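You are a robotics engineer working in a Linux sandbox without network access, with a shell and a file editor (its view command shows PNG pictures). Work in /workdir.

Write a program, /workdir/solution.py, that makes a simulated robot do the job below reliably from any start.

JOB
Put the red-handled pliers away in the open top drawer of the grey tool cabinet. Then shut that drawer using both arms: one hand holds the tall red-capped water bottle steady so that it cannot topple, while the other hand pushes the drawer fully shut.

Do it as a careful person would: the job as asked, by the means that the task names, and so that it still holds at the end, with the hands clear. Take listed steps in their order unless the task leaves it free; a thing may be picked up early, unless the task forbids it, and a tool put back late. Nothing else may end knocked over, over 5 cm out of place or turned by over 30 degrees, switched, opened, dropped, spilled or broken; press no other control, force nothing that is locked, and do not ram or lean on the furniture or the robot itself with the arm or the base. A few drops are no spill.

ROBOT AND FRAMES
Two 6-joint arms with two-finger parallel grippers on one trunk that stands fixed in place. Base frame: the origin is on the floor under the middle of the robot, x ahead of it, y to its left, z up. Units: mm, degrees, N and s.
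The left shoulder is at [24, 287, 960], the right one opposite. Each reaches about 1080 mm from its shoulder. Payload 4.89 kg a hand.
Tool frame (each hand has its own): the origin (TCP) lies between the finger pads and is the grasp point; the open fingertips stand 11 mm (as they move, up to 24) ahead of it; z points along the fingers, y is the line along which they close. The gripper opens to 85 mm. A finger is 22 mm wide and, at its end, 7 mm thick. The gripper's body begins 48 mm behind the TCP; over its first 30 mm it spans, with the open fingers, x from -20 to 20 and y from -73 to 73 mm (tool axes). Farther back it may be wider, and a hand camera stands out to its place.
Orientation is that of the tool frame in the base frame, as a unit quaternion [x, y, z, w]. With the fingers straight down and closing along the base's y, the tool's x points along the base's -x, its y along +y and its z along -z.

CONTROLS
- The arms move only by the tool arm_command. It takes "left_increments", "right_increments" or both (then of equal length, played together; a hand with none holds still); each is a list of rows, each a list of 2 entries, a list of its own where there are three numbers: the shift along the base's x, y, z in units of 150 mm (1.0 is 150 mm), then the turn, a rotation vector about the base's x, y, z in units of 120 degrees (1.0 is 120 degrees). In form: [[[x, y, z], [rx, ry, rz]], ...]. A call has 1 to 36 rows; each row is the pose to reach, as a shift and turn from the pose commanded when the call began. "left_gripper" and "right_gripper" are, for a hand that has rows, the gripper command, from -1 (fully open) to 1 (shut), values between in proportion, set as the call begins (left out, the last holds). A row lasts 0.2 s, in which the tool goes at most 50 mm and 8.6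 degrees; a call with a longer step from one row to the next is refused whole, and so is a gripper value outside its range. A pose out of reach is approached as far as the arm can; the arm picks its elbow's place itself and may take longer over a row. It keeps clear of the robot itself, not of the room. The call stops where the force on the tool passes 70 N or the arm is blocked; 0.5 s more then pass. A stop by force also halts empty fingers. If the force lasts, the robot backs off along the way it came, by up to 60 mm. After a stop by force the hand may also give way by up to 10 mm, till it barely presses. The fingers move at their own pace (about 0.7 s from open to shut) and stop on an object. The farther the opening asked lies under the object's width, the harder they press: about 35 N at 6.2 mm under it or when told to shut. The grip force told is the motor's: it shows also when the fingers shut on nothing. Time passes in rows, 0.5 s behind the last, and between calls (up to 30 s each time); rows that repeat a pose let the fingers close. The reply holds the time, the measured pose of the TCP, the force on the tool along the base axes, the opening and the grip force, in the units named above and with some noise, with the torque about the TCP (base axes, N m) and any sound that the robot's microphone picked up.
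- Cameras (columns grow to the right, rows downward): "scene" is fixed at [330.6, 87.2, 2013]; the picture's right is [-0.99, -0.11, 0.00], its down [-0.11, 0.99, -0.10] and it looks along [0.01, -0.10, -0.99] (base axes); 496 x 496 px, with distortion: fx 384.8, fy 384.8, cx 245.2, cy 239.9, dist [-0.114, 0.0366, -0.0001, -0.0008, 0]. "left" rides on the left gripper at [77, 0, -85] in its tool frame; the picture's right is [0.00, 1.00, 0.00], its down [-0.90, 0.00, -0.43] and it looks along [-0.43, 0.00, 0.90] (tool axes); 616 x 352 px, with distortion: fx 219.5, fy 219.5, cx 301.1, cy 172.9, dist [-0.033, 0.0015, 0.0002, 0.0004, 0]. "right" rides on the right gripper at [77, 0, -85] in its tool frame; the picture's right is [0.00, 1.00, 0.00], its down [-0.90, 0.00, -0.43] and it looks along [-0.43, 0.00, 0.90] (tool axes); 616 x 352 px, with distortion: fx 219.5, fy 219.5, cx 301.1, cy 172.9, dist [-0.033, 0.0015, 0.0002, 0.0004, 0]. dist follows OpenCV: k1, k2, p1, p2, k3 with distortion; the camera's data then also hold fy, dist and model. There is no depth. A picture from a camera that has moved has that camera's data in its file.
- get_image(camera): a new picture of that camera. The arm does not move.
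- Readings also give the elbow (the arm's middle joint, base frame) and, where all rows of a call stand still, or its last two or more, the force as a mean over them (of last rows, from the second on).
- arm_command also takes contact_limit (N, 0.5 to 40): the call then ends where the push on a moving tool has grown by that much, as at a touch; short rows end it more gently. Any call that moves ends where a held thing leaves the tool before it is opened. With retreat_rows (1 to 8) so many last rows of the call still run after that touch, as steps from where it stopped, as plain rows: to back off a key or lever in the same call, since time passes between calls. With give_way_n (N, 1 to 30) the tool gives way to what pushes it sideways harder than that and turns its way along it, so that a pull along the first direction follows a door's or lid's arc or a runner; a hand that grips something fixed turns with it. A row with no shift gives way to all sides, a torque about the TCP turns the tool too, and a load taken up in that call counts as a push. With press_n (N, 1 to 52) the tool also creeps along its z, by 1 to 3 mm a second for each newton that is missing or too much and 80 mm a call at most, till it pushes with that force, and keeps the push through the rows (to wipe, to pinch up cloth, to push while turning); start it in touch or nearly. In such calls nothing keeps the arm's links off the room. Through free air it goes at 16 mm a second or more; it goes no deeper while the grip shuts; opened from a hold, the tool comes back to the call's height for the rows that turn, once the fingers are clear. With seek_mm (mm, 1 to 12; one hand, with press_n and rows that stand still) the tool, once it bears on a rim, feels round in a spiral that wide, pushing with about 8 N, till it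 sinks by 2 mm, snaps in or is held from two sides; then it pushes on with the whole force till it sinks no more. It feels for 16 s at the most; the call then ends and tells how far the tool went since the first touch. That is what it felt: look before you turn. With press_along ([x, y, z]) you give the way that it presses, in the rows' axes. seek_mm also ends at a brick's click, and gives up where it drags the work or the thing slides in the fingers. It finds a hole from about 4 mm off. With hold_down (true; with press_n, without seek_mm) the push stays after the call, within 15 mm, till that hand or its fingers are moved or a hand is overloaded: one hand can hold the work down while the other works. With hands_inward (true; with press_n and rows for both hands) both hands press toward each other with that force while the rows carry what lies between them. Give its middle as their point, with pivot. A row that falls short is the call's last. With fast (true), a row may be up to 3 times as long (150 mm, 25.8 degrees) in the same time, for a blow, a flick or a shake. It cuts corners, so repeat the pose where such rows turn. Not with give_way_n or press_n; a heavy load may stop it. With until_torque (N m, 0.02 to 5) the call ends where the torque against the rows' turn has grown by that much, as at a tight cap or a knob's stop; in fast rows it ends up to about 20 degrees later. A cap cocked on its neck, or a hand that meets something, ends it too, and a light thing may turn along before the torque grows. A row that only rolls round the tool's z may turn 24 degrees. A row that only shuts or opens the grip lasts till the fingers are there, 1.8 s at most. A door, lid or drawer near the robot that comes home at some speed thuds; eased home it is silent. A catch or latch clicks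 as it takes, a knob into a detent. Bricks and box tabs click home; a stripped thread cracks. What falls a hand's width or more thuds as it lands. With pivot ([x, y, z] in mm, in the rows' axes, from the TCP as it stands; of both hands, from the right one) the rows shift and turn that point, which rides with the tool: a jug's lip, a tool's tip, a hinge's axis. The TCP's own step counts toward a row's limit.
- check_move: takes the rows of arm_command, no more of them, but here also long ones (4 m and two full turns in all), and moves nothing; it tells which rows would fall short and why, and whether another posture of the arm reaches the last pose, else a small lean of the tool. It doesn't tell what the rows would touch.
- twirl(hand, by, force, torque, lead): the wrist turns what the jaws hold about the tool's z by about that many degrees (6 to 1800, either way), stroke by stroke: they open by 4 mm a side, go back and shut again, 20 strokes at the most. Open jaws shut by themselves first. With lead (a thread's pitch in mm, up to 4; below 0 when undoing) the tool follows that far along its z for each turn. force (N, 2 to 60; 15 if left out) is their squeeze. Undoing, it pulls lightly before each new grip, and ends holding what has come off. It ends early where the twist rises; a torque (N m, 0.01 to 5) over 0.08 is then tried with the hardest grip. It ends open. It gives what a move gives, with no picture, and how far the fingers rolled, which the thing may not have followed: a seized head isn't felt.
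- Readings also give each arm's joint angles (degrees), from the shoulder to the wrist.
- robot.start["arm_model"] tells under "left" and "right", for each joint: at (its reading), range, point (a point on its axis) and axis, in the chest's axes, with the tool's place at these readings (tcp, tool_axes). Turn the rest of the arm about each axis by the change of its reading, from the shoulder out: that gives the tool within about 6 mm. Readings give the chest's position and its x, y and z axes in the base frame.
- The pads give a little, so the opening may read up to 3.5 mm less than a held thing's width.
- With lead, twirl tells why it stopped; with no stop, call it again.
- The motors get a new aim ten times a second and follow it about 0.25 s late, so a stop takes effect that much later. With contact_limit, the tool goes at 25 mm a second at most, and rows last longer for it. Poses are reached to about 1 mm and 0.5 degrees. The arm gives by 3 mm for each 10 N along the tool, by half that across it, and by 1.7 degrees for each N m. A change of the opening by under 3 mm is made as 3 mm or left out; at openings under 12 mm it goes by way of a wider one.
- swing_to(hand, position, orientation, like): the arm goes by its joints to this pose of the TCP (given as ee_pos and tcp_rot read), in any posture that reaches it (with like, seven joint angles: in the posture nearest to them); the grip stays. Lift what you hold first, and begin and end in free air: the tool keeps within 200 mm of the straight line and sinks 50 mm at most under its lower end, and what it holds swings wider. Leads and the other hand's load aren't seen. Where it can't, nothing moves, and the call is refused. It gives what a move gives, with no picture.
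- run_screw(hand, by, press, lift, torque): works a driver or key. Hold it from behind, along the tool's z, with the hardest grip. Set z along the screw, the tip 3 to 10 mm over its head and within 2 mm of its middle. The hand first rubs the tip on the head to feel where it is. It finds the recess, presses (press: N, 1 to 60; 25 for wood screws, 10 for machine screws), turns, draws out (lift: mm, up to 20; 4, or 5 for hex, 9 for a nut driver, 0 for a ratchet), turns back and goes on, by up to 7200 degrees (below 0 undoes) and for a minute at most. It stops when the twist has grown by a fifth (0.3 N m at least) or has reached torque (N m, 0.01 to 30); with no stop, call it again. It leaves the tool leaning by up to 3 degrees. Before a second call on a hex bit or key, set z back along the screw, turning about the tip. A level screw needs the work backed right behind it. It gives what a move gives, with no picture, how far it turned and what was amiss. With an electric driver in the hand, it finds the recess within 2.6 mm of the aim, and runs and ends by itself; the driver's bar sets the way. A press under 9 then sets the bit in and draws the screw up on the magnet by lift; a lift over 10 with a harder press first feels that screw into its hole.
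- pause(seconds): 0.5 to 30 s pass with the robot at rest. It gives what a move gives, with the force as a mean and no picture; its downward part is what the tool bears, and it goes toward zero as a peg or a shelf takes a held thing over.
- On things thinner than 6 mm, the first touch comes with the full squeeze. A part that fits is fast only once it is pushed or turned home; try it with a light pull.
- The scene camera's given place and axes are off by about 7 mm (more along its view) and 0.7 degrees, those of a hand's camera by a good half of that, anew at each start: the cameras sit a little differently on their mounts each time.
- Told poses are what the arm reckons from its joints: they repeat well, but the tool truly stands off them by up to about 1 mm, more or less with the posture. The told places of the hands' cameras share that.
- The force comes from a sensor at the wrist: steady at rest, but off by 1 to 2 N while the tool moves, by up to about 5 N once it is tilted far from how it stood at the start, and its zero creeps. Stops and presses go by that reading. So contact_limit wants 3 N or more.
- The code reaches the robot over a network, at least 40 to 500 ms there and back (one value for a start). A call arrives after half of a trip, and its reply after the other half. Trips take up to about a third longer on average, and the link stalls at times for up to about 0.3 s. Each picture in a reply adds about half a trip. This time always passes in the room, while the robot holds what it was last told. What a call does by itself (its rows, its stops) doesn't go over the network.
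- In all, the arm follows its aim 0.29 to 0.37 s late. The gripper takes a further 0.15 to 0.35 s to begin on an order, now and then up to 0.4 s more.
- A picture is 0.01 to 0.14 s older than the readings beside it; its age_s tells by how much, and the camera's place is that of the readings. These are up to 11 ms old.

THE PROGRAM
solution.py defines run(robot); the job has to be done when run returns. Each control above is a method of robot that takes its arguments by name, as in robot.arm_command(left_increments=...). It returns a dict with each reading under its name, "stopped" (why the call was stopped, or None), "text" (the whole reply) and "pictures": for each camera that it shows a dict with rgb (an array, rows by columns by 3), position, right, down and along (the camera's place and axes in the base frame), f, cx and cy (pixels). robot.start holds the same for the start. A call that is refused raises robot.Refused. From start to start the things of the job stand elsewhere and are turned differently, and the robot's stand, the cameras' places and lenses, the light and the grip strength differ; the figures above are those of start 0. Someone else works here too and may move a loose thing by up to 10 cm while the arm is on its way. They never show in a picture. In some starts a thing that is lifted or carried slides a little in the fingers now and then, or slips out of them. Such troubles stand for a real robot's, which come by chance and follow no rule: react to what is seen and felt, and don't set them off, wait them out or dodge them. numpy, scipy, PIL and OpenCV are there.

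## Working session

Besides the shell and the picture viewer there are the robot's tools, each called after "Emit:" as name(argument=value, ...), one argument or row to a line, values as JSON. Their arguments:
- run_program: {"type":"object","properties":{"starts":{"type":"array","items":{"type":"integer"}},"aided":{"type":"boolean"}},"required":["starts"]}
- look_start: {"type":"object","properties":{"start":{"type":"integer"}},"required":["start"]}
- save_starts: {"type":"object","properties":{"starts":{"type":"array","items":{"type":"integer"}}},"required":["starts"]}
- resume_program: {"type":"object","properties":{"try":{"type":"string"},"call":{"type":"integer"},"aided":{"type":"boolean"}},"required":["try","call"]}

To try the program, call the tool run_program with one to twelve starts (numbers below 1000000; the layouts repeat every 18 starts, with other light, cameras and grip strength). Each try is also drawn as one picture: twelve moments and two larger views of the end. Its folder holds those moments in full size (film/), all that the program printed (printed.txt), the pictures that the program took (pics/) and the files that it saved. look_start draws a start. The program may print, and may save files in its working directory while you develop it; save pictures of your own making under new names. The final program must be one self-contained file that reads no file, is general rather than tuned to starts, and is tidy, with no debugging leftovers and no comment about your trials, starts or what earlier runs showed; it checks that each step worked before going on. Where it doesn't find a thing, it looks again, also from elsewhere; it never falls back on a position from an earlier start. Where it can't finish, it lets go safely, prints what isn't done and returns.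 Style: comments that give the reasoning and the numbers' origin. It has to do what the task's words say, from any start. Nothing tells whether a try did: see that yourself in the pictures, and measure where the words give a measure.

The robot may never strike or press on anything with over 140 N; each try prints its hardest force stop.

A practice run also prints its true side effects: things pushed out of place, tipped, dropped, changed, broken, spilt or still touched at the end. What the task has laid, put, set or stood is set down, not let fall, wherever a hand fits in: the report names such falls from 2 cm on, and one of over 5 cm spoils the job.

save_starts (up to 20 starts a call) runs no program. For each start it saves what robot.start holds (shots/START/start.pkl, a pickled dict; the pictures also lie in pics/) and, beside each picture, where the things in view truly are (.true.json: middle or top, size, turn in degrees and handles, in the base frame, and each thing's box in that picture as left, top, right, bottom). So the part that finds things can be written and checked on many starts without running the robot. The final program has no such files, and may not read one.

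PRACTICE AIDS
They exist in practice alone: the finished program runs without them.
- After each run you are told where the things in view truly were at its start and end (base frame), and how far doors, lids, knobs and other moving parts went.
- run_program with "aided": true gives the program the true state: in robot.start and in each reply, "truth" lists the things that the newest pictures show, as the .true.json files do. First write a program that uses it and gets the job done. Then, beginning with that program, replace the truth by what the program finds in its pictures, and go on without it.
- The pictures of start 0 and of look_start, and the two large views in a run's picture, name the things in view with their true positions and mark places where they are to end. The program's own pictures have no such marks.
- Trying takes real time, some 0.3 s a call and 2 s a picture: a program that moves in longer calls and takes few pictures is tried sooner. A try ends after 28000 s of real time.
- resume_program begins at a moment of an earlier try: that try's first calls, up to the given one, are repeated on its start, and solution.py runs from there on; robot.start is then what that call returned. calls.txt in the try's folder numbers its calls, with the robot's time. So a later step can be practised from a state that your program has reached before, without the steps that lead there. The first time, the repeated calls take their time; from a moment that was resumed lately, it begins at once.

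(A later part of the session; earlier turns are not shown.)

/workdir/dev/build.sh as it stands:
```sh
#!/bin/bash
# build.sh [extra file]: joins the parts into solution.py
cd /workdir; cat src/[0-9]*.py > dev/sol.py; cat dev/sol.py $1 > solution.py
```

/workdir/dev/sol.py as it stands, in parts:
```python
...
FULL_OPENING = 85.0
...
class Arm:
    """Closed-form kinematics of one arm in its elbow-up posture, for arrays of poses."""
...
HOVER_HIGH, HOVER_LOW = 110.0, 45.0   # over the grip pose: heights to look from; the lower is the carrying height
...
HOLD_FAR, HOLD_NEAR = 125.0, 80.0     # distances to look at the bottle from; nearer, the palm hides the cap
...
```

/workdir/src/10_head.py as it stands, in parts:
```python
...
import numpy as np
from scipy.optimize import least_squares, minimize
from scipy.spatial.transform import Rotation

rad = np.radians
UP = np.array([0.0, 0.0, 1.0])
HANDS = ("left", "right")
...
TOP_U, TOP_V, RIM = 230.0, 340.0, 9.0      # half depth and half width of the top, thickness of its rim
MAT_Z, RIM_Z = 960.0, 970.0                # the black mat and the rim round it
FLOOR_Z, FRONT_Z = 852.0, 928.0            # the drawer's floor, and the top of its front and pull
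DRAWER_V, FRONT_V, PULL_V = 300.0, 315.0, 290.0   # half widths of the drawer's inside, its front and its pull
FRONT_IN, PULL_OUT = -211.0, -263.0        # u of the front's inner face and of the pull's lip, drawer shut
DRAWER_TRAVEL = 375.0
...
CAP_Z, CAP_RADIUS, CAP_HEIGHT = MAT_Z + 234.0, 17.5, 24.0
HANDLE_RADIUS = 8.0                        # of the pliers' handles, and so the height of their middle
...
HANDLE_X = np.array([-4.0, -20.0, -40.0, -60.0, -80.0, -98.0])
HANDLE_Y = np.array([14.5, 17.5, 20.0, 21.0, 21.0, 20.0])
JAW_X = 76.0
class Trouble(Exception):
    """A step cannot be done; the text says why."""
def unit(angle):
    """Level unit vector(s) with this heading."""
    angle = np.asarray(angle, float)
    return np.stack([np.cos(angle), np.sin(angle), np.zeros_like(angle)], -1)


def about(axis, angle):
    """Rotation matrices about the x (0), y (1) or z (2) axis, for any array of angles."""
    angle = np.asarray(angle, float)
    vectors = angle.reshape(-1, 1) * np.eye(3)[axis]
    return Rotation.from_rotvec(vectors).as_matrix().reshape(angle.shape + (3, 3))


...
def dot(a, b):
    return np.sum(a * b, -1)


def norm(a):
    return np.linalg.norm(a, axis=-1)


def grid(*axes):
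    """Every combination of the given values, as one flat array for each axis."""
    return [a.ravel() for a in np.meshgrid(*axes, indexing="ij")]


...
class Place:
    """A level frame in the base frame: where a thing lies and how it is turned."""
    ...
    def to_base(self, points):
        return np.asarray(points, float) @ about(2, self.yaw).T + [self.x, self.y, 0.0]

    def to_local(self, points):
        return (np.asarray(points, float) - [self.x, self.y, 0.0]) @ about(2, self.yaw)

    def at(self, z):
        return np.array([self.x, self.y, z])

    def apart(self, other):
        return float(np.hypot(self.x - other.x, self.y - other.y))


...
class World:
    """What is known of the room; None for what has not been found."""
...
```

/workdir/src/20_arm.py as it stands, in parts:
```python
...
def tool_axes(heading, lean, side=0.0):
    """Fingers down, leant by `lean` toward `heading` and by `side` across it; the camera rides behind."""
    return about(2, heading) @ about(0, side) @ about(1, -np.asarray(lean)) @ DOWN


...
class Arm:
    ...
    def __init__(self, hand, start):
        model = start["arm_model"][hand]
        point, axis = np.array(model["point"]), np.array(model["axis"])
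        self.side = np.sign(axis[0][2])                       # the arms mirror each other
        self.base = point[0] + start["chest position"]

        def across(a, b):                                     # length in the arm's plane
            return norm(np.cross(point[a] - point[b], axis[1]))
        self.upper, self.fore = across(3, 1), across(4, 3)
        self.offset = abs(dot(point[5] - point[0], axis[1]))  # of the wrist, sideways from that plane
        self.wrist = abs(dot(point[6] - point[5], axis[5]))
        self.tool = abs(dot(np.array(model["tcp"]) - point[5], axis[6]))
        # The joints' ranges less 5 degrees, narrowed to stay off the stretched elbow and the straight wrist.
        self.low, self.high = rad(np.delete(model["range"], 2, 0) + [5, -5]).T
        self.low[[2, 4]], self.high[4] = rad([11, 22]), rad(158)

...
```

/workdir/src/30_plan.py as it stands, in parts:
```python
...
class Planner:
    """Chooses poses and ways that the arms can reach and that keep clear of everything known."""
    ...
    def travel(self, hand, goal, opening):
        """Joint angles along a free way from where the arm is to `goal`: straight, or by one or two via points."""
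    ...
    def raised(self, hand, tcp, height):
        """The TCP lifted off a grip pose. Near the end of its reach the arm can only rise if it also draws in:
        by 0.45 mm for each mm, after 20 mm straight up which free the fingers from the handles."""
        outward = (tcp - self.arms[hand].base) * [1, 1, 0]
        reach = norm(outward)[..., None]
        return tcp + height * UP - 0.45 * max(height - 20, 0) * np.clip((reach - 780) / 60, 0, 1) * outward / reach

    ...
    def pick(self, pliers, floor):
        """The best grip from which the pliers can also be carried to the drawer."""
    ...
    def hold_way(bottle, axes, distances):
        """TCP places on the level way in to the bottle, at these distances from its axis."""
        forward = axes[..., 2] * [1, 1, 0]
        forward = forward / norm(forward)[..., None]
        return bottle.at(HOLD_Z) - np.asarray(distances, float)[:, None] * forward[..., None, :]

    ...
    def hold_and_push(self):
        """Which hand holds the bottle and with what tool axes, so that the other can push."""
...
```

```bash
cd /workdir/src; cat > 40_see.py <<'EOF'
# ---------------------------------------------------------------------------------------------------------------
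# Seeing
# ---------------------------------------------------------------------------------------------------------------

class View:
    """One picture. `fix` corrects the camera's stated place: a shift and a turn in the camera's own axes."""

    def __init__(self, camera, picture, fix):
        self.camera, self.picture, self.fix = camera, picture, fix
        self.axes = Rotation.from_matrix([picture["right"], picture["down"], picture["along"]]).as_matrix()
        self.rgb = cv2.GaussianBlur(np.asarray(picture["rgb"], np.float32), (0, 0), 0.6)
        self.grey = self.rgb.mean(-1)
        self.black = np.percentile(self.grey, 8)           # the mat and the drawer fill more than that share
        r, g, b = np.moveaxis(self.rgb, -1, 0)
        # Red plastic has 0.6 to 0.7 of its red in excess, wood and colour casts under 0.2.
        self.red = np.clip(((r - np.maximum(g, b)) / (r + 25) - 0.22) / 0.25, 0, 1)
        # Paint, steel and paper are at least three times as bright as the mat, whatever the exposure.
        self.pale = np.clip((self.rgb.min(-1) - 1.6 * self.black - 14) / (1.2 * self.black + 12), 0, 1)

    def eye(self):
        return np.asarray(self.picture["position"]) + self.fix[:3] @ self.axes

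    def pixels(self, points, fix=None):
        """(column, row) of points in the base frame; far outside the picture for those behind the camera."""
        fix, picture = self.fix if fix is None else fix, self.picture
        local = ((points - picture["position"]) @ self.axes.T - fix[:3]) @ Rotation.from_rotvec(fix[3:]).as_matrix()
        depth = np.maximum(local[..., 2], 1e-3)
        x, y = np.clip(local[..., 0] / depth, -9, 9), np.clip(local[..., 1] / depth, -9, 9)
        k1, k2, p1, p2, k3 = picture["dist"]
        r2 = x * x + y * y
        scale = 1 + r2 * (k1 + r2 * (k2 + r2 * k3))
        x, y = x * scale + 2 * p1 * x * y + p2 * (r2 + 2 * x * x), y * scale + p1 * (r2 + 2 * y * y) + 2 * p2 * x * y
        return np.stack([picture["f"] * x + picture["cx"], picture["fy"] * y + picture["cy"]], -1)

    def on_level(self, pixel, z):
        """Where the ray through a pixel meets the height z; None if it does not, or too flatly to tell."""
        picture = self.picture
        lens = np.array([[picture["f"], 0, picture["cx"]], [0, picture["fy"], picture["cy"]], [0, 0, 1]])
        x, y = cv2.undistortPoints(np.array([[pixel]], float), lens, np.asarray(picture["dist"], float))[0, 0]
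        ray = Rotation.from_rotvec(self.fix[3:]).apply([x, y, 1]) @ self.axes
        rise = z - self.eye()[2]
        return self.eye() + ray * rise / ray[2] if ray[2] * np.sign(rise) > 0.08 * norm(ray) else None


def sample(image, pixels, outside=0.0):
    """Interpolated values of an image at an array of pixels."""
    return map_coordinates(image, [pixels[..., 1], pixels[..., 0]], order=1, cval=outside)


def search(view, frame, z, u_range, v_range, step, yaws, pattern):
    """Where on a level, within a rectangle of `frame`, a flat pattern fits best: (score, Place).

    The pattern is a list of (image, points, weight); the score is the weighted sum of the images' means there.
    """
    pad = int(max(norm(points).max() for _, points, _ in pattern) / step) + 1
    us, vs = (np.arange(low - pad * step, high + pad * step, step) for low, high in (u_range, v_range))
    pixels = view.pixels(frame.to_base(np.stack(np.broadcast_arrays(us[:, None], vs, z), -1)))
    levels = [cv2.GaussianBlur(sample(image, pixels), (0, 0), 0.7) for image, _, _ in pattern]
    best = (-np.inf, None)
    for yaw in yaws:
        score = 0
        for level, (_, points, weight) in zip(levels, pattern):
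            kernel = np.zeros((2 * pad + 1, 2 * pad + 1), np.float32)
            np.add.at(kernel, tuple(np.round(points @ about(2, yaw)[:2, :2].T / step).astype(int).T + pad), 1)
            score = score + cv2.matchTemplate(level, kernel * np.float32(weight / len(points)), cv2.TM_CCORR)
        i, j = np.unravel_index(np.argmax(score), score.shape)
        if score[i, j] > best[0]:
            best = (score[i, j], Place(*frame.to_base([us[i + pad], vs[j + pad], 0])[:2], frame.yaw + yaw))
    return best


def polish(view, z, place, pattern):
    """The nearest best fit of a pattern, to a fraction of a pixel: (score, Place)."""
    pattern = [(image, np.c_[points, np.full(len(points), z)], weight) for image, points, weight in pattern]

    def moved(change):
        return Place(place.x + change[0], place.y + change[1], place.yaw + change[2] / 60)

    def misfit(change):
        return -sum(weight * sample(image, view.pixels(moved(change).to_base(points))).mean()
                    for image, points, weight in pattern)
    fit = minimize(misfit, np.zeros(3), method="Nelder-Mead",
                   options={"initial_simplex": np.r_[np.zeros((1, 3)), 3 * np.eye(3)], "xatol": 0.1, "fatol": 1e-3})
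    return -fit.fun, moved(fit.x)


def outline(half_u, half_v, step=8.0):
    """Points round a rectangle."""
    us, vs = np.arange(-half_u, half_u, step), np.arange(-half_v, half_v, step)
    side = np.r_[np.c_[us, np.full(len(us), -half_v)], np.c_[np.full(len(vs), half_u), vs]]
    return np.r_[side, -side]


def find_cabinet(view):
    """The top, roughly, as a dark rectangle in a pale rim: (score up to 1, Place). Its drawer faces the robot."""
    rim = cv2.dilate(view.pale, np.ones((5, 5)))
    inner = np.concatenate([outline(TOP_U - inset, TOP_V - inset, 16) for inset in (28, 45, 100, 170)])
    pattern = [(rim, outline(TOP_U - RIM / 2, TOP_V - RIM / 2), 1.0), (view.pale, inner, -1.5)]
    return search(view, Place(0, 0), RIM_Z, (450, 1150), (-550, 550), 6.0, rad(np.arange(-80, 81, 2.5)), pattern)


def find_drawer(views, cabinet):
    """How far the drawer stands out, to a few mm: its front and pull make a pale band with the dark inside behind."""
    outs = np.arange(-10, DRAWER_TRAVEL + 10, 2.0)
    v = np.linspace(-PULL_V + 30, PULL_V - 30, 27)

    def band(view, us):
        points = np.stack(np.broadcast_arrays((us - outs[:, None])[..., None], v, FRONT_Z), -1)
        return sample(view.pale, view.pixels(cabinet.to_base(points))).mean((1, 2))
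    score = sum(band(view, np.arange(PULL_OUT + 4, FRONT_IN, 4)) - band(view, FRONT_IN + np.arange(3, 20, 4))
                for view in views)
    return outs[np.argmax(score)]


def find_pliers(view, world):
    """The pliers on the top or in the drawer, as two red sleeves with steel jaws: (score, Place, the height of
    what they lie on). A good fit scores about 1.1, the marker or the cap less than 0.5."""
    x = np.arange(HANDLE_X[-1], HANDLE_X[0] + 1, 6)
    y = np.interp(-x, -HANDLE_X, HANDLE_Y)

    def beside(*offsets):
        return np.concatenate([np.c_[x, s * (y + offset)] for s in (-1, 1) for offset in offsets])
    ends = [(end, s * (y + offset)) for end, y in ((5, HANDLE_Y[0]), (9, HANDLE_Y[0]), (HANDLE_X[-1] - 11, HANDLE_Y[-1]))
            for s in (-1, 1) for offset in (-3, 0, 3)]
    jaws = np.c_[np.tile(np.arange(24, JAW_X - 8, 7), 2), np.repeat([-5, 5], 7)]
    pattern = [(view.red, beside(-4, 0, 4), 1.0), (view.red, np.r_[beside(-12, 12), ends, jaws], -1.0),
               (view.pale, jaws, 0.25)]
    areas = [(MAT_Z, (-TOP_U, TOP_U), (-TOP_V, TOP_V))]
    if world.drawer > 60:
        areas.append((FLOOR_Z, (FRONT_IN - world.drawer, -TOP_U + 40), (-DRAWER_V, DRAWER_V)))
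    fits = []
    for floor, us, vs in areas:
        z = floor + HANDLE_RADIUS
        place = search(view, world.cabinet, z, us, vs, 3.0, rad(np.arange(0, 360, 7.5)), pattern)[1]
        fits.append((*polish(view, z, place, pattern), floor))
    return max(fits, key=lambda fit: fit[0])


def find_marker(view, world):
    """The marker pen, 135 mm long with a red cap and a white barrel, on the dark mat: (score up to 1, Place)."""
    def along(first, last, *offsets):
        return np.array(list(product(np.arange(first, last, 6.0), offsets)))
    pattern = [(view.red, along(24, 64, -3, 3), 0.5), (view.pale, along(-54, 14, -3, 3), 0.5),
               (np.maximum(view.red, view.pale), along(-60, 64, -17, 17), -0.8)]
    place = search(view, world.cabinet, MAT_Z + 9, (-TOP_U, TOP_U), (-TOP_V, TOP_V), 3.0, rad(np.arange(0, 360, 7.5)),
                   pattern)[1]
    return polish(view, MAT_Z + 9, place, pattern)


def find_bottle(view, world):
    """The upright bottle, by the red patch that best matches its cap's outline: (overlap up to 1, Place)."""
    ring = CAP_RADIUS * unit(np.linspace(0, 2 * np.pi, 24, endpoint=False))
    cap = np.r_[ring + UP * CAP_HEIGHT / 2, ring - UP * CAP_HEIGHT / 2]
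    count, labels, stats, middles = cv2.connectedComponentsWithStats((view.red > 0.5).astype(np.uint8))
    best = (0.0, None)
    for patch in range(1, count):
        centre = view.on_level(middles[patch], CAP_Z) if stats[patch, cv2.CC_STAT_AREA] > 25 else None
        if centre is None or np.any(np.abs(world.cabinet.to_local(centre)[:2]) > (TOP_U, TOP_V)):
            continue
        # In perspective the outline's middle is not quite the picture of the cap's middle.
        moments = cv2.moments(cv2.convexHull(view.pixels(centre + cap).astype(np.float32)))
        shown = np.array([moments["m10"], moments["m01"]]) / max(moments["m00"], 1e-6)
        centre = view.on_level(middles[patch] + view.pixels(centre) - shown, CAP_Z)
        if centre is None:
            continue
        model = np.zeros(labels.shape, np.uint8)
        cv2.fillConvexPoly(model, cv2.convexHull(np.round(16 * view.pixels(centre + cap)).astype(np.int32)), 1, shift=4)
        overlap = np.sum((model > 0) & (labels == patch)) / np.sum((model > 0) | (labels == patch))
        if overlap > best[0]:
            best = (overlap, Place(*centre[:2]))
    return best


def spaced(a, b, count, toward):
    """Points along an edge, the edge's direction, and the direction to its brighter side (zero if not known)."""
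    a, b = np.array(a, float), np.array(b, float)
    return np.stack([np.linspace(a, b, count), np.tile((b - a) / norm(b - a), (count, 1)), np.tile(toward, (count, 1))], 1)


# The open pads' edges in tool axes: the pale strip on the camera's side, and the rubber face's other three edges.
PAD_EDGES = np.concatenate([spaced(np.multiply(a, [1, s, 1]), np.multiply(b, [1, s, 1]), count, [0, s * bright, 0])
                            for s in (-1, 1) for a, b, count, bright in (
    ((11, 43.6, -24), (11, 43.6, 5), 10, 1), ((11, 50, -24), (11, 50, 5), 8, 0),
    ((11, 45, -26.5), (11, 48.5, -26.5), 4, 0), ((10, 45, 9), (10, 48.5, 9), 4, 0),
    ((-11, 42.5, -18), (-11, 42.5, 5), 8, 0), ((-6, 42.5, 10.5), (6, 42.5, 10.5), 5, 0))])


def cabinet_edges(eye):
    """Dark-to-pale edges in the cabinet's frame, and for each point whether it slides with the drawer.

    The mat ends at the foot of the rim where the eye sees the rim's inner face, else behind the rim's top.
    """
    edges = []
    for axis, sign in product((0, 1), (-1, 1)):
        half = np.array([TOP_U, TOP_V, 0]) - RIM
        outward, along = sign * np.eye(3)[axis], np.eye(3)[1 - axis]
        middle = outward * half[axis] + UP * (MAT_Z + 3 if dot(eye, outward) < half[axis] else RIM_Z)
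        reach = along * (half[1 - axis] - 25)
        edges.append(spaced(middle - reach, middle + reach, 24, outward))
    edges.append(spaced((FRONT_IN, -250, FRONT_Z), (FRONT_IN, 250, FRONT_Z), 16, [-1, 0, 0]))
    return np.concatenate(edges), np.repeat([0, 1], [4 * 24, 16])


def across(view, edges):
    """Pixels of edge points given in the base frame, and the edges' normals there, toward the brighter side."""
    pixels = view.pixels(edges[:, 0])
    tangent = view.pixels(edges[:, 0] + edges[:, 1]) - pixels
    normal = tangent[:, ::-1] * [1, -1] / np.maximum(norm(tangent), 1e-9)[:, None]
    return pixels, normal * np.where(dot(normal, view.pixels(edges[:, 0] + edges[:, 2]) - pixels) < 0, -1, 1)[:, None]


def steps_at(view, pixels, normal, signed):
    """The rise in brightness across edges; the root evens out dark and bright parts. NaN outside the picture."""
    root = np.sqrt(view.grey + 4)
    rise = sample(root, pixels + normal, np.nan) - sample(root, pixels - normal, np.nan)
    return np.where(signed, rise, np.abs(rise))


def snap(view, edges, reach, dark_side=False):
    """The clearest edge within `reach` pixels of each edge point: (found, its pixel, its normal)."""
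    pixels, normal = across(view, edges)
    offsets = np.arange(-reach, reach + 0.1, 0.25)
    probes = pixels[:, None] + offsets[:, None] * normal[:, None]
    rise = steps_at(view, probes, normal[:, None], edges[:, 2].any(1)[:, None])
    inside = ~np.isnan(rise).any(1)
    rise = np.nan_to_num(rise)
    if dark_side:
        rise *= 1 - np.maximum(sample(view.pale, probes - 2.5 * normal[:, None]),
                               sample(view.pale, probes - 5 * normal[:, None]))
    best = np.argmax(rise * (1 - 0.3 * (offsets / reach) ** 2), 1)
    rows = np.arange(len(edges))
    return inside & (rise[rows, best] > 0.7) & (np.abs(offsets[best]) < reach), probes[rows, best], normal


def moved_edges(edges, axes, origin):
    return np.concatenate([edges[:, :1] @ axes.T + origin, edges[:, 1:] @ axes.T], 1)


def find_pads(view, tcp, axes):
    """The shift of a hand camera that lays the model of the open pads on their picture; tried in 1 mm steps."""
    edges = moved_edges(PAD_EDGES, axes, tcp)
    normal = across(view, edges)[1]
    shifts = np.stack(grid(*[np.arange(-12, 13.0)] * 3), -1)
    pixels = view.pixels(edges[:, 0] - (shifts @ view.axes)[:, None], np.zeros(6))
    rise = np.nan_to_num(steps_at(view, pixels, normal, edges[:, 2].any(1)))
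    return shifts[np.argmax(np.clip(rise, -1.5, 1.5).mean(1))]


def fit_cabinet(views, poses, cabinet, drawer):
    """Fit the cabinet's place, the drawer and each camera's fix to the edges in the views, all at once.

    The pads tie a hand camera to its tool, whose pose is good to 1 mm; the rim ties the scene camera to those.
    `poses` holds the tool's pose for each hand view. The views' fixes are changed in place.
    Returns the cabinet's place, the drawer, and the share of the rim's edge points that fit in each view.
    """
    cameras = sorted({view.camera for view in views})
    fixes = {view.camera: view.fix for view in views}
    # Spreads of the cameras' errors as the robot's description gives them: shift in mm, turn.
    spread = np.concatenate([np.repeat((8, rad(0.6)) if name == "scene" else (4, rad(0.3)), 3) for name in cameras])
    guess = np.r_[cabinet.x, cabinet.y, cabinet.yaw, drawer, np.concatenate([fixes[name] for name in cameras])]

    def placed(edges, slides, values):
        edges = edges.copy()
        edges[:, 0, 0] -= slides * values[3]
        return moved_edges(edges, about(2, values[2]), [values[0], values[1], 0])

    def misses(values, view, points, pixels, normal):
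        return dot(view.pixels(points, values[4 + 6 * cameras.index(view.camera):][:6]) - pixels, normal)

    for reach in (14, 8, 4, 3):
        rims, pads = [], []
        for view, pose in zip(views, poses):
            edges, slides = cabinet_edges(Place(*guess[:3]).to_local(view.eye()))
            found, pixels, normal = snap(view, placed(edges, slides, guess), reach, dark_side=True)
            rims.append((view, edges[found], slides[found], pixels[found], normal[found]))
            if pose:
                edges = moved_edges(PAD_EDGES, pose[1], pose[0])
                found, pixels, normal = snap(view, edges, 2)
                pads.append((view, edges[found, 0], pixels[found], normal[found]))

        def rim_misses(values):
            return [misses(values, view, placed(edges, slides, values)[:, 0], *seen) for view, edges, slides, *seen in rims]

        def residuals(values):
            # Points that miss by much more than their usual scatter belong to something else and fade out.
            def faded(miss, scatter):
                return np.sign(miss) * np.sqrt(np.log1p((miss / scatter) ** 2))
            return np.concatenate([0.5 * faded(miss, reach / 3) for miss in rim_misses(values)]
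                                  + [faded(misses(values, *pad), 0.7) for pad in pads]
                                  + [values[4:] / spread, [(values[3] - drawer) / 20]])
        guess = least_squares(residuals, guess, x_scale=np.r_[5, 5, 0.01, 5, spread], max_nfev=25).x
        for i, name in enumerate(cameras):
            fixes[name][:] = guess[4 + 6 * i:][:6]
    return Place(*guess[:3]), guess[3], [np.sum(np.abs(miss) < 1.5) / 112 for miss in rim_misses(guess)]


EOF
sed -i 's/^from scipy.optimize import/from scipy.ndimage import map_coordinates\nfrom scipy.optimize import/' 10_head.py
cat > 50_drive.py <<'EOF'
# ---------------------------------------------------------------------------------------------------------------
# Moving
# ---------------------------------------------------------------------------------------------------------------

SHIFT_UNIT, TURN_UNIT, MOST_ROWS = 150.0, rad(120), 36       # of arm_command
BRISK, GENTLE, CREEP = (32.0, rad(6)), (14.0, rad(3.5)), (4.0, rad(1.5))    # shift and turn for each 0.2 s row


class Body:
    """The robot's controls in terms of poses in the base frame, and its newest readings."""

    def __init__(self, robot):
        self.robot, self.readings = robot, robot.start
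        self.arms = {hand: Arm(hand, robot.start) for hand in HANDS}
        self.fixes = {camera: np.zeros(6) for camera in HANDS + ("scene",)}

    def pose(self, hand):
        return (np.array(self.readings[f"{hand}_ee_pos"], float),
                Rotation.from_quat(self.readings[f"{hand}_tcp_rot"]).as_matrix())

    def joints(self, hand):
        return rad(np.delete(self.readings[f"{hand}_joint angles"], 2))     # the third reading is not a joint

    def width(self, hand):
        return self.readings[f"{hand}_width"]

    def look(self, camera):
        return View(camera, self.robot.get_image(camera=camera)["pictures"][camera], self.fixes[camera])

    def command(self, hand, rows, **options):
        """One arm_command; returns why it stopped early, or None."""
        try:
            self.readings = self.robot.arm_command(**{f"{hand}_increments": rows}, **options)
        except self.robot.Refused as refusal:
            raise Trouble(f"a move of the {hand} arm was refused: {refusal}")
        return self.readings["stopped"]

    def grip(self, hand, opening):
        """Send the fingers to an opening and wait till they rest; returns the opening that they reach."""
        still = [[0.0] * 3, [0.0] * 3]
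        self.command(hand, [still], **{f"{hand}_gripper": float(np.clip(1 - 2 * opening / FULL_OPENING, -1, 1))})
        for _ in range(4):
            before = self.width(hand)
            self.command(hand, [still])
            if abs(self.width(hand) - before) < 0.5:
                break
        return self.width(hand)

    def follow(self, hand, tcps, axes, pace, **options):
        """Go along a way of tool poses, which begins where the tool is; returns why it stopped early, or None."""
        turns = Rotation.from_matrix(axes)
        effort = np.maximum(norm(np.diff(tcps, axis=0)) / pace[0], (turns[1:] * turns[:-1].inv()).magnitude() / pace[1])
        marks = np.r_[0, np.cumsum(effort + 1e-6)]
        # The first and last rows are shorter, for a soft start and stop; the last is repeated to let the arm settle.
        count = int(np.ceil(marks[-1])) + 2
        lengths = np.minimum(1, np.minimum(np.arange(1, count + 1), np.arange(count, 0, -1)) / 3)
        times = np.minimum(np.r_[np.cumsum(lengths) / lengths.sum(), 1] * marks[-1], marks[-1])
        tcps = np.stack([np.interp(times, marks, column) for column in np.transpose(tcps)], -1)
        turns = Slerp(marks, turns)(times)
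        for rows in np.array_split(np.arange(len(times)), -(-len(times) // MOST_ROWS)):
            tcp, now = self.pose(hand)
            shifts = (tcps[rows] - tcp) / SHIFT_UNIT
            spins = (turns[rows] * Rotation.from_matrix(now).inv()).as_rotvec() / TURN_UNIT
            stopped = self.command(hand, np.stack([shifts, spins], 1).tolist(), **options)
            if stopped:
                return stopped
        return None

    def straight(self, hand, *tcps, axes=None, pace=GENTLE, **options):
        """Go straight from place to place; a turn to `axes` is made on the first stretch."""
        tcp, now = self.pose(hand)
        axes = now if axes is None else axes
        return self.follow(hand, np.array([tcp, *tcps]), np.array([now] + [axes] * len(tcps)), pace, **options)


EOF
sed -i 's/import Rotation$/import Rotation, Slerp/' 10_head.py
cat > ../dev/collect.py <<'EOF'
import pickle
def run(robot):
    b=Body(robot); T={t['name']:t for t in robot.start['truth']}
    d=T['top tool cabinet drawer inside']; a=rad(d['yaw']+90); c=np.array(d['top'])+259*unit(a)
    w=World(Place(c[0],c[1],a),250.,Place(*T['deionized water bottle']['centre'][:2]))
    P=Planner(b.arms,w,b.joints); log=[]
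    def go(h,tcp,ax):
        s=b.follow(h,*b.arms[h].pose(P.travel(h,b.arms[h].joints(tcp,ax),b.width(h))),BRISK)
        if s: print('STOP',s)
        s=b.straight(h,tcp,axes=ax)
    def park(h):
        sd=b.arms[h].side; go(h,np.array([340,-sd*240,1290.]),tool_axes(sd*rad(15),rad(25)))
    def look(tag,c):
        r=robot.get_image(camera=c); log.append((tag,c,r['pictures'][c],b.pose(c) if c!='scene' else None,r['truth']))
        T.update({t['name']:t for t in r['truth']}); w.bottle=Place(*T['deionized water bottle']['centre'][:2])
        print(tag,c,round(b.readings['t']),T['pliers']['centre'],T['pliers']['yaw'],T['deionized water bottle']['centre'])
    def pl():
        p=T['pliers']; yaw=rad(p['yaw']); o=np.array(p['centre'])+about(2,yaw)@[9,11,0]; return Place(o[0],o[1],yaw-rad(1.5))
    for h in HANDS: park(h)
    for c in ('scene','left','right'): look('park',c)
    if 'marker pen' in T: w.marker=Place(*T['marker pen']['centre'][:2],rad(T['marker pen']['yaw']))
    g=P.pick(pl(),MAT_Z); h=g.hand; tcp,ax=g.pose(pl(),MAT_Z)
    go(h,P.raised(h,tcp,HOVER_HIGH),ax); look('high',h); look('high','scene')
    b.straight(h,P.raised(h,tcp,HOVER_LOW)); look('low',h)
    b.straight(h,P.raised(h,tcp,HOVER_HIGH)); park(h)
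    h,ax=P.hold_and_push(); way=P.hold_way(w.bottle,ax,[HOLD_FAR,HOLD_NEAR]); b0=w.bottle
    go(h,way[0],ax); look('far',h)
    if w.bottle.apart(b0)<5:
        b.straight(h,way[1]); look('near',h)
    pickle.dump(log,open('log.pkl','wb'))
EOF
../dev/build.sh dev/collect.py
```

```text
(no output)
```

Emit:
run_program(
  starts=[0,1,2,3,4,5,6,7,8],
  aided=true,
)

```text
start 0: the program ran to its end; ended at 49 s after 21 calls; force stops 0; side effects: none; picture: runs/003_start0/film.png
truly, at the start (base frame, mm): pliers middle [594.0, 93.0, 968.0], turned 105.0 degrees; top tool cabinet drawer inside top [426.0, 0.0, 852.0], turned -90.0 degrees; deionized water bottle middle [685.0, -201.0, 1081.0], turned 121.0 degrees; top tool cabinet drawer middle [336.0, 0.0, 872.0], slid to 250.0 (shut 0.0, open 375.0); lid middle [685.0, -201.0, 1195.0], turned 121.0 degrees; marker pen middle [750.0, 57.0, 969.0], turned 90.0 degrees
truly, at the end (base frame, mm): pliers middle [579.0, 139.0, 968.0], turned 147.0 degrees; top tool cabinet drawer inside top [426.0, 0.0, 852.0], turned -90.0 degrees; deionized water bottle middle [685.0, -201.0, 1081.0], turned 121.0 degrees; top tool cabinet drawer middle [336.0, 0.0, 872.0], slid to 250.0 (shut 0.0, open 375.0); lid middle [685.0, -201.0, 1195.0], turned 121.0 degrees; marker pen middle [750.0, 57.0, 969.0], turned 90.0 degrees
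truly, parts that move: top tool cabinet drawer slides from 0 (shut) to 375 (open) mm: 250 at the start, 250 to 250 on the way, 250 at the end
park scene 10 [594.0, 93.0, 968.0] 105.0 [685.0, -201.0, 1081.0]
park left 10 [594.0, 93.0, 968.0] 105.0 [685.0, -201.0, 1081.0]
park right 10 [594.0, 93.0, 968.0] 105.0 [685.0, -201.0, 1081.0]
high left 22 [594.0, 93.0, 968.0] 105.0 [685.0, -201.0, 1081.0]
high scene 22 [594.0, 93.0, 968.0] 105.0 [685.0, -201.0, 1081.0]
low left 26 [579.0, 139.0, 968.0] 147.0 [685.0, -201.0, 1081.0]
far right 45 [579.0, 139.0, 968.0] 147.0 [685.0, -201.0, 1081.0]
near right 48 [579.0, 139.0, 968.0] 147.0 [685.0, -201.0, 1081.0]

start 1: the program ran to its end; ended at 39 s after 21 calls; force stops 0; side effects: none; picture: runs/003_start1/film.png
truly, at the start (base frame, mm): pliers middle [612.0, 295.0, 968.0], turned -29.0 degrees; top tool cabinet drawer inside top [476.0, 50.0, 852.0], turned -90.0 degrees; deionized water bottle middle [645.0, -245.0, 1081.0], turned 170.0 degrees; top tool cabinet drawer middle [386.0, 50.0, 872.0], slid to 250.0 (shut 0.0, open 375.0); lid middle [645.0, -245.0, 1195.0], turned 170.0 degrees; marker pen middle [832.0, 220.0, 969.0], turned 90.0 degrees
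truly, at the end (base frame, mm): pliers middle [636.0, 233.0, 968.0], turned 31.0 degrees; top tool cabinet drawer inside top [476.0, 50.0, 852.0], turned -90.0 degrees; deionized water bottle middle [645.0, -245.0, 1081.0], turned 170.0 degrees; top tool cabinet drawer middle [386.0, 50.0, 872.0], slid to 250.0 (shut 0.0, open 375.0); lid middle [645.0, -245.0, 1195.0], turned 170.0 degrees
truly, parts that move: top tool cabinet drawer slides from 0 (shut) to 375 (open) mm: 250 at the start, 250 to 250 on the way, 250 at the end; second tool cabinet drawer slides from 0 (shut) to 375 (open) mm: 0 at the start, 0 to 0 on the way, 0 at the end; third tool cabinet drawer slides from 0 (shut) to 375 (open) mm: 0 at the start, 0 to 0 on the way, 0 at the end
park scene 9 [612.0, 295.0, 968.0] -29.0 [645.0, -245.0, 1081.0]
park left 9 [612.0, 295.0, 968.0] -29.0 [645.0, -245.0, 1081.0]
park right 9 [612.0, 295.0, 968.0] -29.0 [645.0, -245.0, 1081.0]
high left 17 [612.0, 295.0, 968.0] -29.0 [645.0, -245.0, 1081.0]
high scene 17 [612.0, 295.0, 968.0] -29.0 [645.0, -245.0, 1081.0]
low left 20 [636.0, 233.0, 968.0] 31.0 [645.0, -245.0, 1081.0]
far right 36 [636.0, 233.0, 968.0] 31.0 [645.0, -245.0, 1081.0]
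near right 38 [636.0, 233.0, 968.0] 31.0 [645.0, -245.0, 1081.0]

start 2: the program ran to its end; ended at 44 s after 21 calls; force stops 0; side effects: none; picture: runs/003_start2/film.png
truly, at the start (base frame, mm): pliers middle [921.0, -36.0, 968.0], turned 48.0 degrees; top tool cabinet drawer inside top [619.0, 17.0, 852.0], turned -135.0 degrees; deionized water bottle middle [789.0, -225.0, 1081.0], turned 6.0 degrees; top tool cabinet drawer middle [556.0, 80.0, 872.0], slid to 250.0 (shut 0.0, open 375.0); lid middle [789.0, -225.0, 1195.0], turned 6.0 degrees
truly, at the end (base frame, mm): pliers middle [921.0, -36.0, 968.0], turned 48.0 degrees; top tool cabinet drawer inside top [619.0, 17.0, 852.0], turned -135.0 degrees; deionized water bottle middle [789.0, -225.0, 1081.0], turned 6.0 degrees; top tool cabinet drawer middle [556.0, 80.0, 872.0], slid to 250.0 (shut 0.0, open 375.0); lid middle [789.0, -225.0, 1195.0], turned 6.0 degrees; marker pen middle [1030.0, -31.0, 969.0], turned 45.0 degrees
truly, parts that move: top tool cabinet drawer slides from 0 (shut) to 375 (open) mm: 250 at the start, 250 to 250 on the way, 250 at the end; second tool cabinet drawer slides from 0 (shut) to 375 (open) mm: 0 at the start, 0 to 0 on the way, 0 at the end; third tool cabinet drawer slides from 0 (shut) to 375 (open) mm: 0 at the start, 0 to 0 on the way, 0 at the end
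park scene 10 [921.0, -36.0, 968.0] 48.0 [789.0, -225.0, 1081.0]
park left 10 [921.0, -36.0, 968.0] 48.0 [789.0, -225.0, 1081.0]
park right 10 [921.0, -36.0, 968.0] 48.0 [789.0, -225.0, 1081.0]
high left 20 [921.0, -36.0, 968.0] 48.0 [789.0, -225.0, 1081.0]
high scene 20 [921.0, -36.0, 968.0] 48.0 [789.0, -225.0, 1081.0]
low left 24 [921.0, -36.0, 968.0] 48.0 [789.0, -225.0, 1081.0]
far right 41 [921.0, -36.0, 968.0] 48.0 [789.0, -225.0, 1081.0]
near right 44 [921.0, -36.0, 968.0] 48.0 [789.0, -225.0, 1081.0]

start 3: the program ran to its end; ended at 46 s after 21 calls; force stops 0; side effects: none; picture: runs/003_start3/film.png
truly, at the start (base frame, mm): pliers middle [796.0, -234.0, 968.0], turned 61.0 degrees; top tool cabinet drawer inside top [619.0, 17.0, 852.0], turned -135.0 degrees; deionized water bottle middle [696.0, -351.0, 1081.0], turned 160.0 degrees; top tool cabinet drawer middle [556.0, 80.0, 872.0], slid to 250.0 (shut 0.0, open 375.0); lid middle [696.0, -351.0, 1195.0], turned 160.0 degrees
truly, at the end (base frame, mm): pliers middle [796.0, -234.0, 968.0], turned 61.0 degrees; top tool cabinet drawer inside top [619.0, 17.0, 852.0], turned -135.0 degrees; deionized water bottle middle [696.0, -351.0, 1081.0], turned 160.0 degrees; top tool cabinet drawer middle [556.0, 80.0, 872.0], slid to 250.0 (shut 0.0, open 375.0); lid middle [696.0, -351.0, 1195.0], turned 160.0 degrees
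truly, parts that move: top tool cabinet drawer slides from 0 (shut) to 375 (open) mm: 250 at the start, 250 to 250 on the way, 250 at the end; second tool cabinet drawer slides from 0 (shut) to 375 (open) mm: 0 at the start, 0 to 0 on the way, 0 at the end; third tool cabinet drawer slides from 0 (shut) to 375 (open) mm: 0 at the start, 0 to 0 on the way, 0 at the end
park scene 10 [796.0, -234.0, 968.0] 61.0 [696.0, -351.0, 1081.0]
park left 10 [796.0, -234.0, 968.0] 61.0 [696.0, -351.0, 1081.0]
park right 10 [796.0, -234.0, 968.0] 61.0 [696.0, -351.0, 1081.0]
high right 21 [796.0, -234.0, 968.0] 61.0 [696.0, -351.0, 1081.0]
high scene 21 [796.0, -234.0, 968.0] 61.0 [696.0, -351.0, 1081.0]
low right 25 [796.0, -234.0, 968.0] 61.0 [696.0, -351.0, 1081.0]
far right 43 [796.0, -234.0, 968.0] 61.0 [696.0, -351.0, 1081.0]
near right 46 [796.0, -234.0, 968.0] 61.0 [696.0, -351.0, 1081.0]

start 4: the program ran to its end; ended at 44 s after 21 calls; force stops 0; side effects: none; picture: runs/003_start4/film.png
truly, at the start (base frame, mm): pliers middle [858.0, 7.0, 968.0], turned -132.0 degrees; top tool cabinet drawer inside top [619.0, -54.0, 852.0], turned -135.0 degrees; deionized water bottle middle [809.0, -207.0, 1081.0], turned -59.0 degrees; top tool cabinet drawer middle [556.0, 10.0, 872.0], slid to 250.0 (shut 0.0, open 375.0); lid middle [809.0, -207.0, 1195.0], turned -59.0 degrees
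truly, at the end (base frame, mm): pliers middle [858.0, 7.0, 968.0], turned -132.0 degrees; top tool cabinet drawer inside top [619.0, -54.0, 852.0], turned -135.0 degrees; deionized water bottle middle [809.0, -207.0, 1081.0], turned -59.0 degrees; top tool cabinet drawer middle [556.0, 10.0, 872.0], slid to 250.0 (shut 0.0, open 375.0); lid middle [809.0, -207.0, 1195.0], turned -59.0 degrees; marker pen middle [1017.0, -114.0, 969.0], turned 45.0 degrees
truly, parts that move: top tool cabinet drawer slides from 0 (shut) to 375 (open) mm: 250 at the start, 250 to 250 on the way, 250 at the end; second tool cabinet drawer slides from 0 (shut) to 375 (open) mm: 0 at the start, 0 to 0 on the way, 0 at the end; third tool cabinet drawer slides from 0 (shut) to 375 (open) mm: 0 at the start, 0 to 0 on the way, 0 at the end
park scene 9 [858.0, 7.0, 968.0] -132.0 [809.0, -207.0, 1081.0]
park left 9 [858.0, 7.0, 968.0] -132.0 [809.0, -207.0, 1081.0]
park right 9 [858.0, 7.0, 968.0] -132.0 [809.0, -207.0, 1081.0]
high left 19 [858.0, 7.0, 968.0] -132.0 [809.0, -207.0, 1081.0]
high scene 19 [858.0, 7.0, 968.0] -132.0 [809.0, -207.0, 1081.0]
low left 23 [858.0, 7.0, 968.0] -132.0 [809.0, -207.0, 1081.0]
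far right 41 [858.0, 7.0, 968.0] -132.0 [809.0, -207.0, 1081.0]
near right 44 [858.0, 7.0, 968.0] -132.0 [809.0, -207.0, 1081.0]

start 5: the program ran to its end; ended at 41 s after 21 calls; force stops 0; side effects: none; picture: runs/003_start5/film.png
truly, at the start (base frame, mm): pliers middle [931.0, -102.0, 968.0], turned -72.0 degrees; top tool cabinet drawer inside top [690.0, -54.0, 852.0], turned -135.0 degrees; deionized water bottle middle [716.0, -221.0, 1081.0], turned 16.0 degrees; top tool cabinet drawer middle [627.0, 10.0, 872.0], slid to 250.0 (shut 0.0, open 375.0); lid middle [716.0, -221.0, 1195.0], turned 16.0 degrees
truly, at the end (base frame, mm): pliers middle [931.0, -102.0, 968.0], turned -72.0 degrees; top tool cabinet drawer inside top [690.0, -54.0, 852.0], turned -135.0 degrees; deionized water bottle middle [716.0, -221.0, 1081.0], turned 16.0 degrees; top tool cabinet drawer middle [627.0, 10.0, 872.0], slid to 250.0 (shut 0.0, open 375.0); lid middle [716.0, -221.0, 1195.0], turned 16.0 degrees; marker pen middle [951.0, -251.0, 969.0], turned 45.0 degrees
truly, parts that move: top tool cabinet drawer slides from 0 (shut) to 375 (open) mm: 250 at the start, 250 to 250 on the way, 250 at the end; second tool cabinet drawer slides from 0 (shut) to 375 (open) mm: 0 at the start, 0 to 0 on the way, 0 at the end; third tool cabinet drawer slides from 0 (shut) to 375 (open) mm: 0 at the start, 0 to 0 on the way, 0 at the end
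park scene 9 [931.0, -102.0, 968.0] -72.0 [716.0, -221.0, 1081.0]
park left 9 [931.0, -102.0, 968.0] -72.0 [716.0, -221.0, 1081.0]
park right 9 [931.0, -102.0, 968.0] -72.0 [716.0, -221.0, 1081.0]
high left 19 [931.0, -102.0, 968.0] -72.0 [716.0, -221.0, 1081.0]
high scene 19 [931.0, -102.0, 968.0] -72.0 [716.0, -221.0, 1081.0]
low left 22 [931.0, -102.0, 968.0] -72.0 [716.0, -221.0, 1081.0]
far right 39 [931.0, -102.0, 968.0] -72.0 [716.0, -221.0, 1081.0]
near right 41 [931.0, -102.0, 968.0] -72.0 [716.0, -221.0, 1081.0]

start 6: the program ran to its end; ended at 39 s after 21 calls; force stops 0; side effects: none; picture: runs/003_start6/film.png
truly, at the start (base frame, mm): pliers middle [792.0, -103.0, 968.0], turned -96.0 degrees; top tool cabinet drawer inside top [690.0, -54.0, 852.0], turned -135.0 degrees; deionized water bottle middle [681.0, -404.0, 1081.0], turned 103.0 degrees; top tool cabinet drawer middle [627.0, 10.0, 872.0], slid to 250.0 (shut 0.0, open 375.0); lid middle [681.0, -404.0, 1195.0], turned 103.0 degrees
truly, at the end (base frame, mm): pliers middle [792.0, -103.0, 968.0], turned -96.0 degrees; top tool cabinet drawer inside top [690.0, -54.0, 852.0], turned -135.0 degrees; deionized water bottle middle [681.0, -404.0, 1081.0], turned 103.0 degrees; top tool cabinet drawer middle [627.0, 10.0, 872.0], slid to 250.0 (shut 0.0, open 375.0); lid middle [681.0, -404.0, 1195.0], turned 103.0 degrees
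truly, parts that move: top tool cabinet drawer slides from 0 (shut) to 375 (open) mm: 250 at the start, 250 to 250 on the way, 250 at the end; second tool cabinet drawer slides from 0 (shut) to 375 (open) mm: 0 at the start, 0 to 0 on the way, 0 at the end; third tool cabinet drawer slides from 0 (shut) to 375 (open) mm: 0 at the start, 0 to 0 on the way, 0 at the end
park scene 9 [792.0, -103.0, 968.0] -96.0 [681.0, -404.0, 1081.0]
park left 9 [792.0, -103.0, 968.0] -96.0 [681.0, -404.0, 1081.0]
park right 9 [792.0, -103.0, 968.0] -96.0 [681.0, -404.0, 1081.0]
high right 18 [792.0, -103.0, 968.0] -96.0 [681.0, -404.0, 1081.0]
high scene 18 [792.0, -103.0, 968.0] -96.0 [681.0, -404.0, 1081.0]
low right 20 [792.0, -103.0, 968.0] -96.0 [681.0, -404.0, 1081.0]
far right 37 [792.0, -103.0, 968.0] -96.0 [681.0, -404.0, 1081.0]
near right 39 [792.0, -103.0, 968.0] -96.0 [681.0, -404.0, 1081.0]

start 7: the program ran to its end; ended at 43 s after 21 calls; force stops 0; side effects: none; picture: runs/003_start7/film.png
truly, at the start (base frame, mm): pliers middle [920.0, -39.0, 968.0], turned -158.0 degrees; top tool cabinet drawer inside top [690.0, -54.0, 852.0], turned -135.0 degrees; deionized water bottle middle [658.0, -277.0, 1081.0], turned -25.0 degrees; top tool cabinet drawer middle [627.0, 10.0, 872.0], slid to 250.0 (shut 0.0, open 375.0); lid middle [658.0, -277.0, 1195.0], turned -25.0 degrees
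truly, at the end (base frame, mm): pliers middle [920.0, -39.0, 968.0], turned -158.0 degrees; top tool cabinet drawer inside top [690.0, -54.0, 852.0], turned -135.0 degrees; deionized water bottle middle [658.0, -277.0, 1081.0], turned -25.0 degrees; top tool cabinet drawer middle [627.0, 10.0, 872.0], slid to 250.0 (shut 0.0, open 375.0); lid middle [658.0, -277.0, 1195.0], turned -25.0 degrees; marker pen middle [952.0, -250.0, 969.0], turned 45.0 degrees
truly, parts that move: top tool cabinet drawer slides from 0 (shut) to 375 (open) mm: 250 at the start, 250 to 250 on the way, 250 at the end; second tool cabinet drawer slides from 0 (shut) to 375 (open) mm: 0 at the start, 0 to 0 on the way, 0 at the end; third tool cabinet drawer slides from 0 (shut) to 375 (open) mm: 0 at the start, 0 to 0 on the way, 0 at the end
park scene 10 [920.0, -39.0, 968.0] -158.0 [658.0, -277.0, 1081.0]
park left 10 [920.0, -39.0, 968.0] -158.0 [658.0, -277.0, 1081.0]
park right 10 [920.0, -39.0, 968.0] -158.0 [658.0, -277.0, 1081.0]
high left 19 [920.0, -39.0, 968.0] -158.0 [658.0, -277.0, 1081.0]
high scene 19 [920.0, -39.0, 968.0] -158.0 [658.0, -277.0, 1081.0]
low left 22 [920.0, -39.0, 968.0] -158.0 [658.0, -277.0, 1081.0]
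far right 40 [920.0, -39.0, 968.0] -158.0 [658.0, -277.0, 1081.0]
near right 42 [920.0, -39.0, 968.0] -158.0 [658.0, -277.0, 1081.0]

start 8: the program ran to its end; ended at 50 s after 21 calls; force stops 0; side effects: none; picture: runs/003_start8/film.png
truly, at the start (base frame, mm): pliers middle [876.0, -230.0, 968.0], turned -83.0 degrees; top tool cabinet drawer inside top [619.0, 17.0, 852.0], turned -135.0 degrees; deionized water bottle middle [662.0, -200.0, 1081.0], turned 130.0 degrees; top tool cabinet drawer middle [556.0, 80.0, 872.0], slid to 250.0 (shut 0.0, open 375.0); lid middle [662.0, -200.0, 1195.0], turned 130.0 degrees
truly, at the end (base frame, mm): pliers middle [876.0, -230.0, 968.0], turned -83.0 degrees; top tool cabinet drawer inside top [619.0, 17.0, 852.0], turned -135.0 degrees; deionized water bottle middle [662.0, -200.0, 1081.0], turned 130.0 degrees; top tool cabinet drawer middle [556.0, 80.0, 872.0], slid to 250.0 (shut 0.0, open 375.0); lid middle [662.0, -200.0, 1195.0], turned 130.0 degrees
truly, parts that move: top tool cabinet drawer slides from 0 (shut) to 375 (open) mm: 250 at the start, 250 to 250 on the way, 250 at the end; second tool cabinet drawer slides from 0 (shut) to 375 (open) mm: 0 at the start, 0 to 0 on the way, 0 at the end; third tool cabinet drawer slides from 0 (shut) to 375 (open) mm: 0 at the start, 0 to 0 on the way, 0 at the end
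park scene 9 [876.0, -230.0, 968.0] -83.0 [662.0, -200.0, 1081.0]
park left 9 [876.0, -230.0, 968.0] -83.0 [662.0, -200.0, 1081.0]
park right 9 [876.0, -230.0, 968.0] -83.0 [662.0, -200.0, 1081.0]
high right 26 [876.0, -230.0, 968.0] -83.0 [662.0, -200.0, 1081.0]
high scene 26 [876.0, -230.0, 968.0] -83.0 [662.0, -200.0, 1081.0]
low right 30 [876.0, -230.0, 968.0] -83.0 [662.0, -200.0, 1081.0]
far right 47 [876.0, -230.0, 968.0] -83.0 [662.0, -200.0, 1081.0]
near right 50 [876.0, -230.0, 968.0] -83.0 [662.0, -200.0, 1081.0]
```

```bash
cd /workdir; ls runs/003_start0; sed -i '/print(tag/d' dev/collect.py; dev/build.sh dev/collect.py
```

```text
calls.txt
film
film.png
log.pkl
pics
printed.txt
solution.py
```

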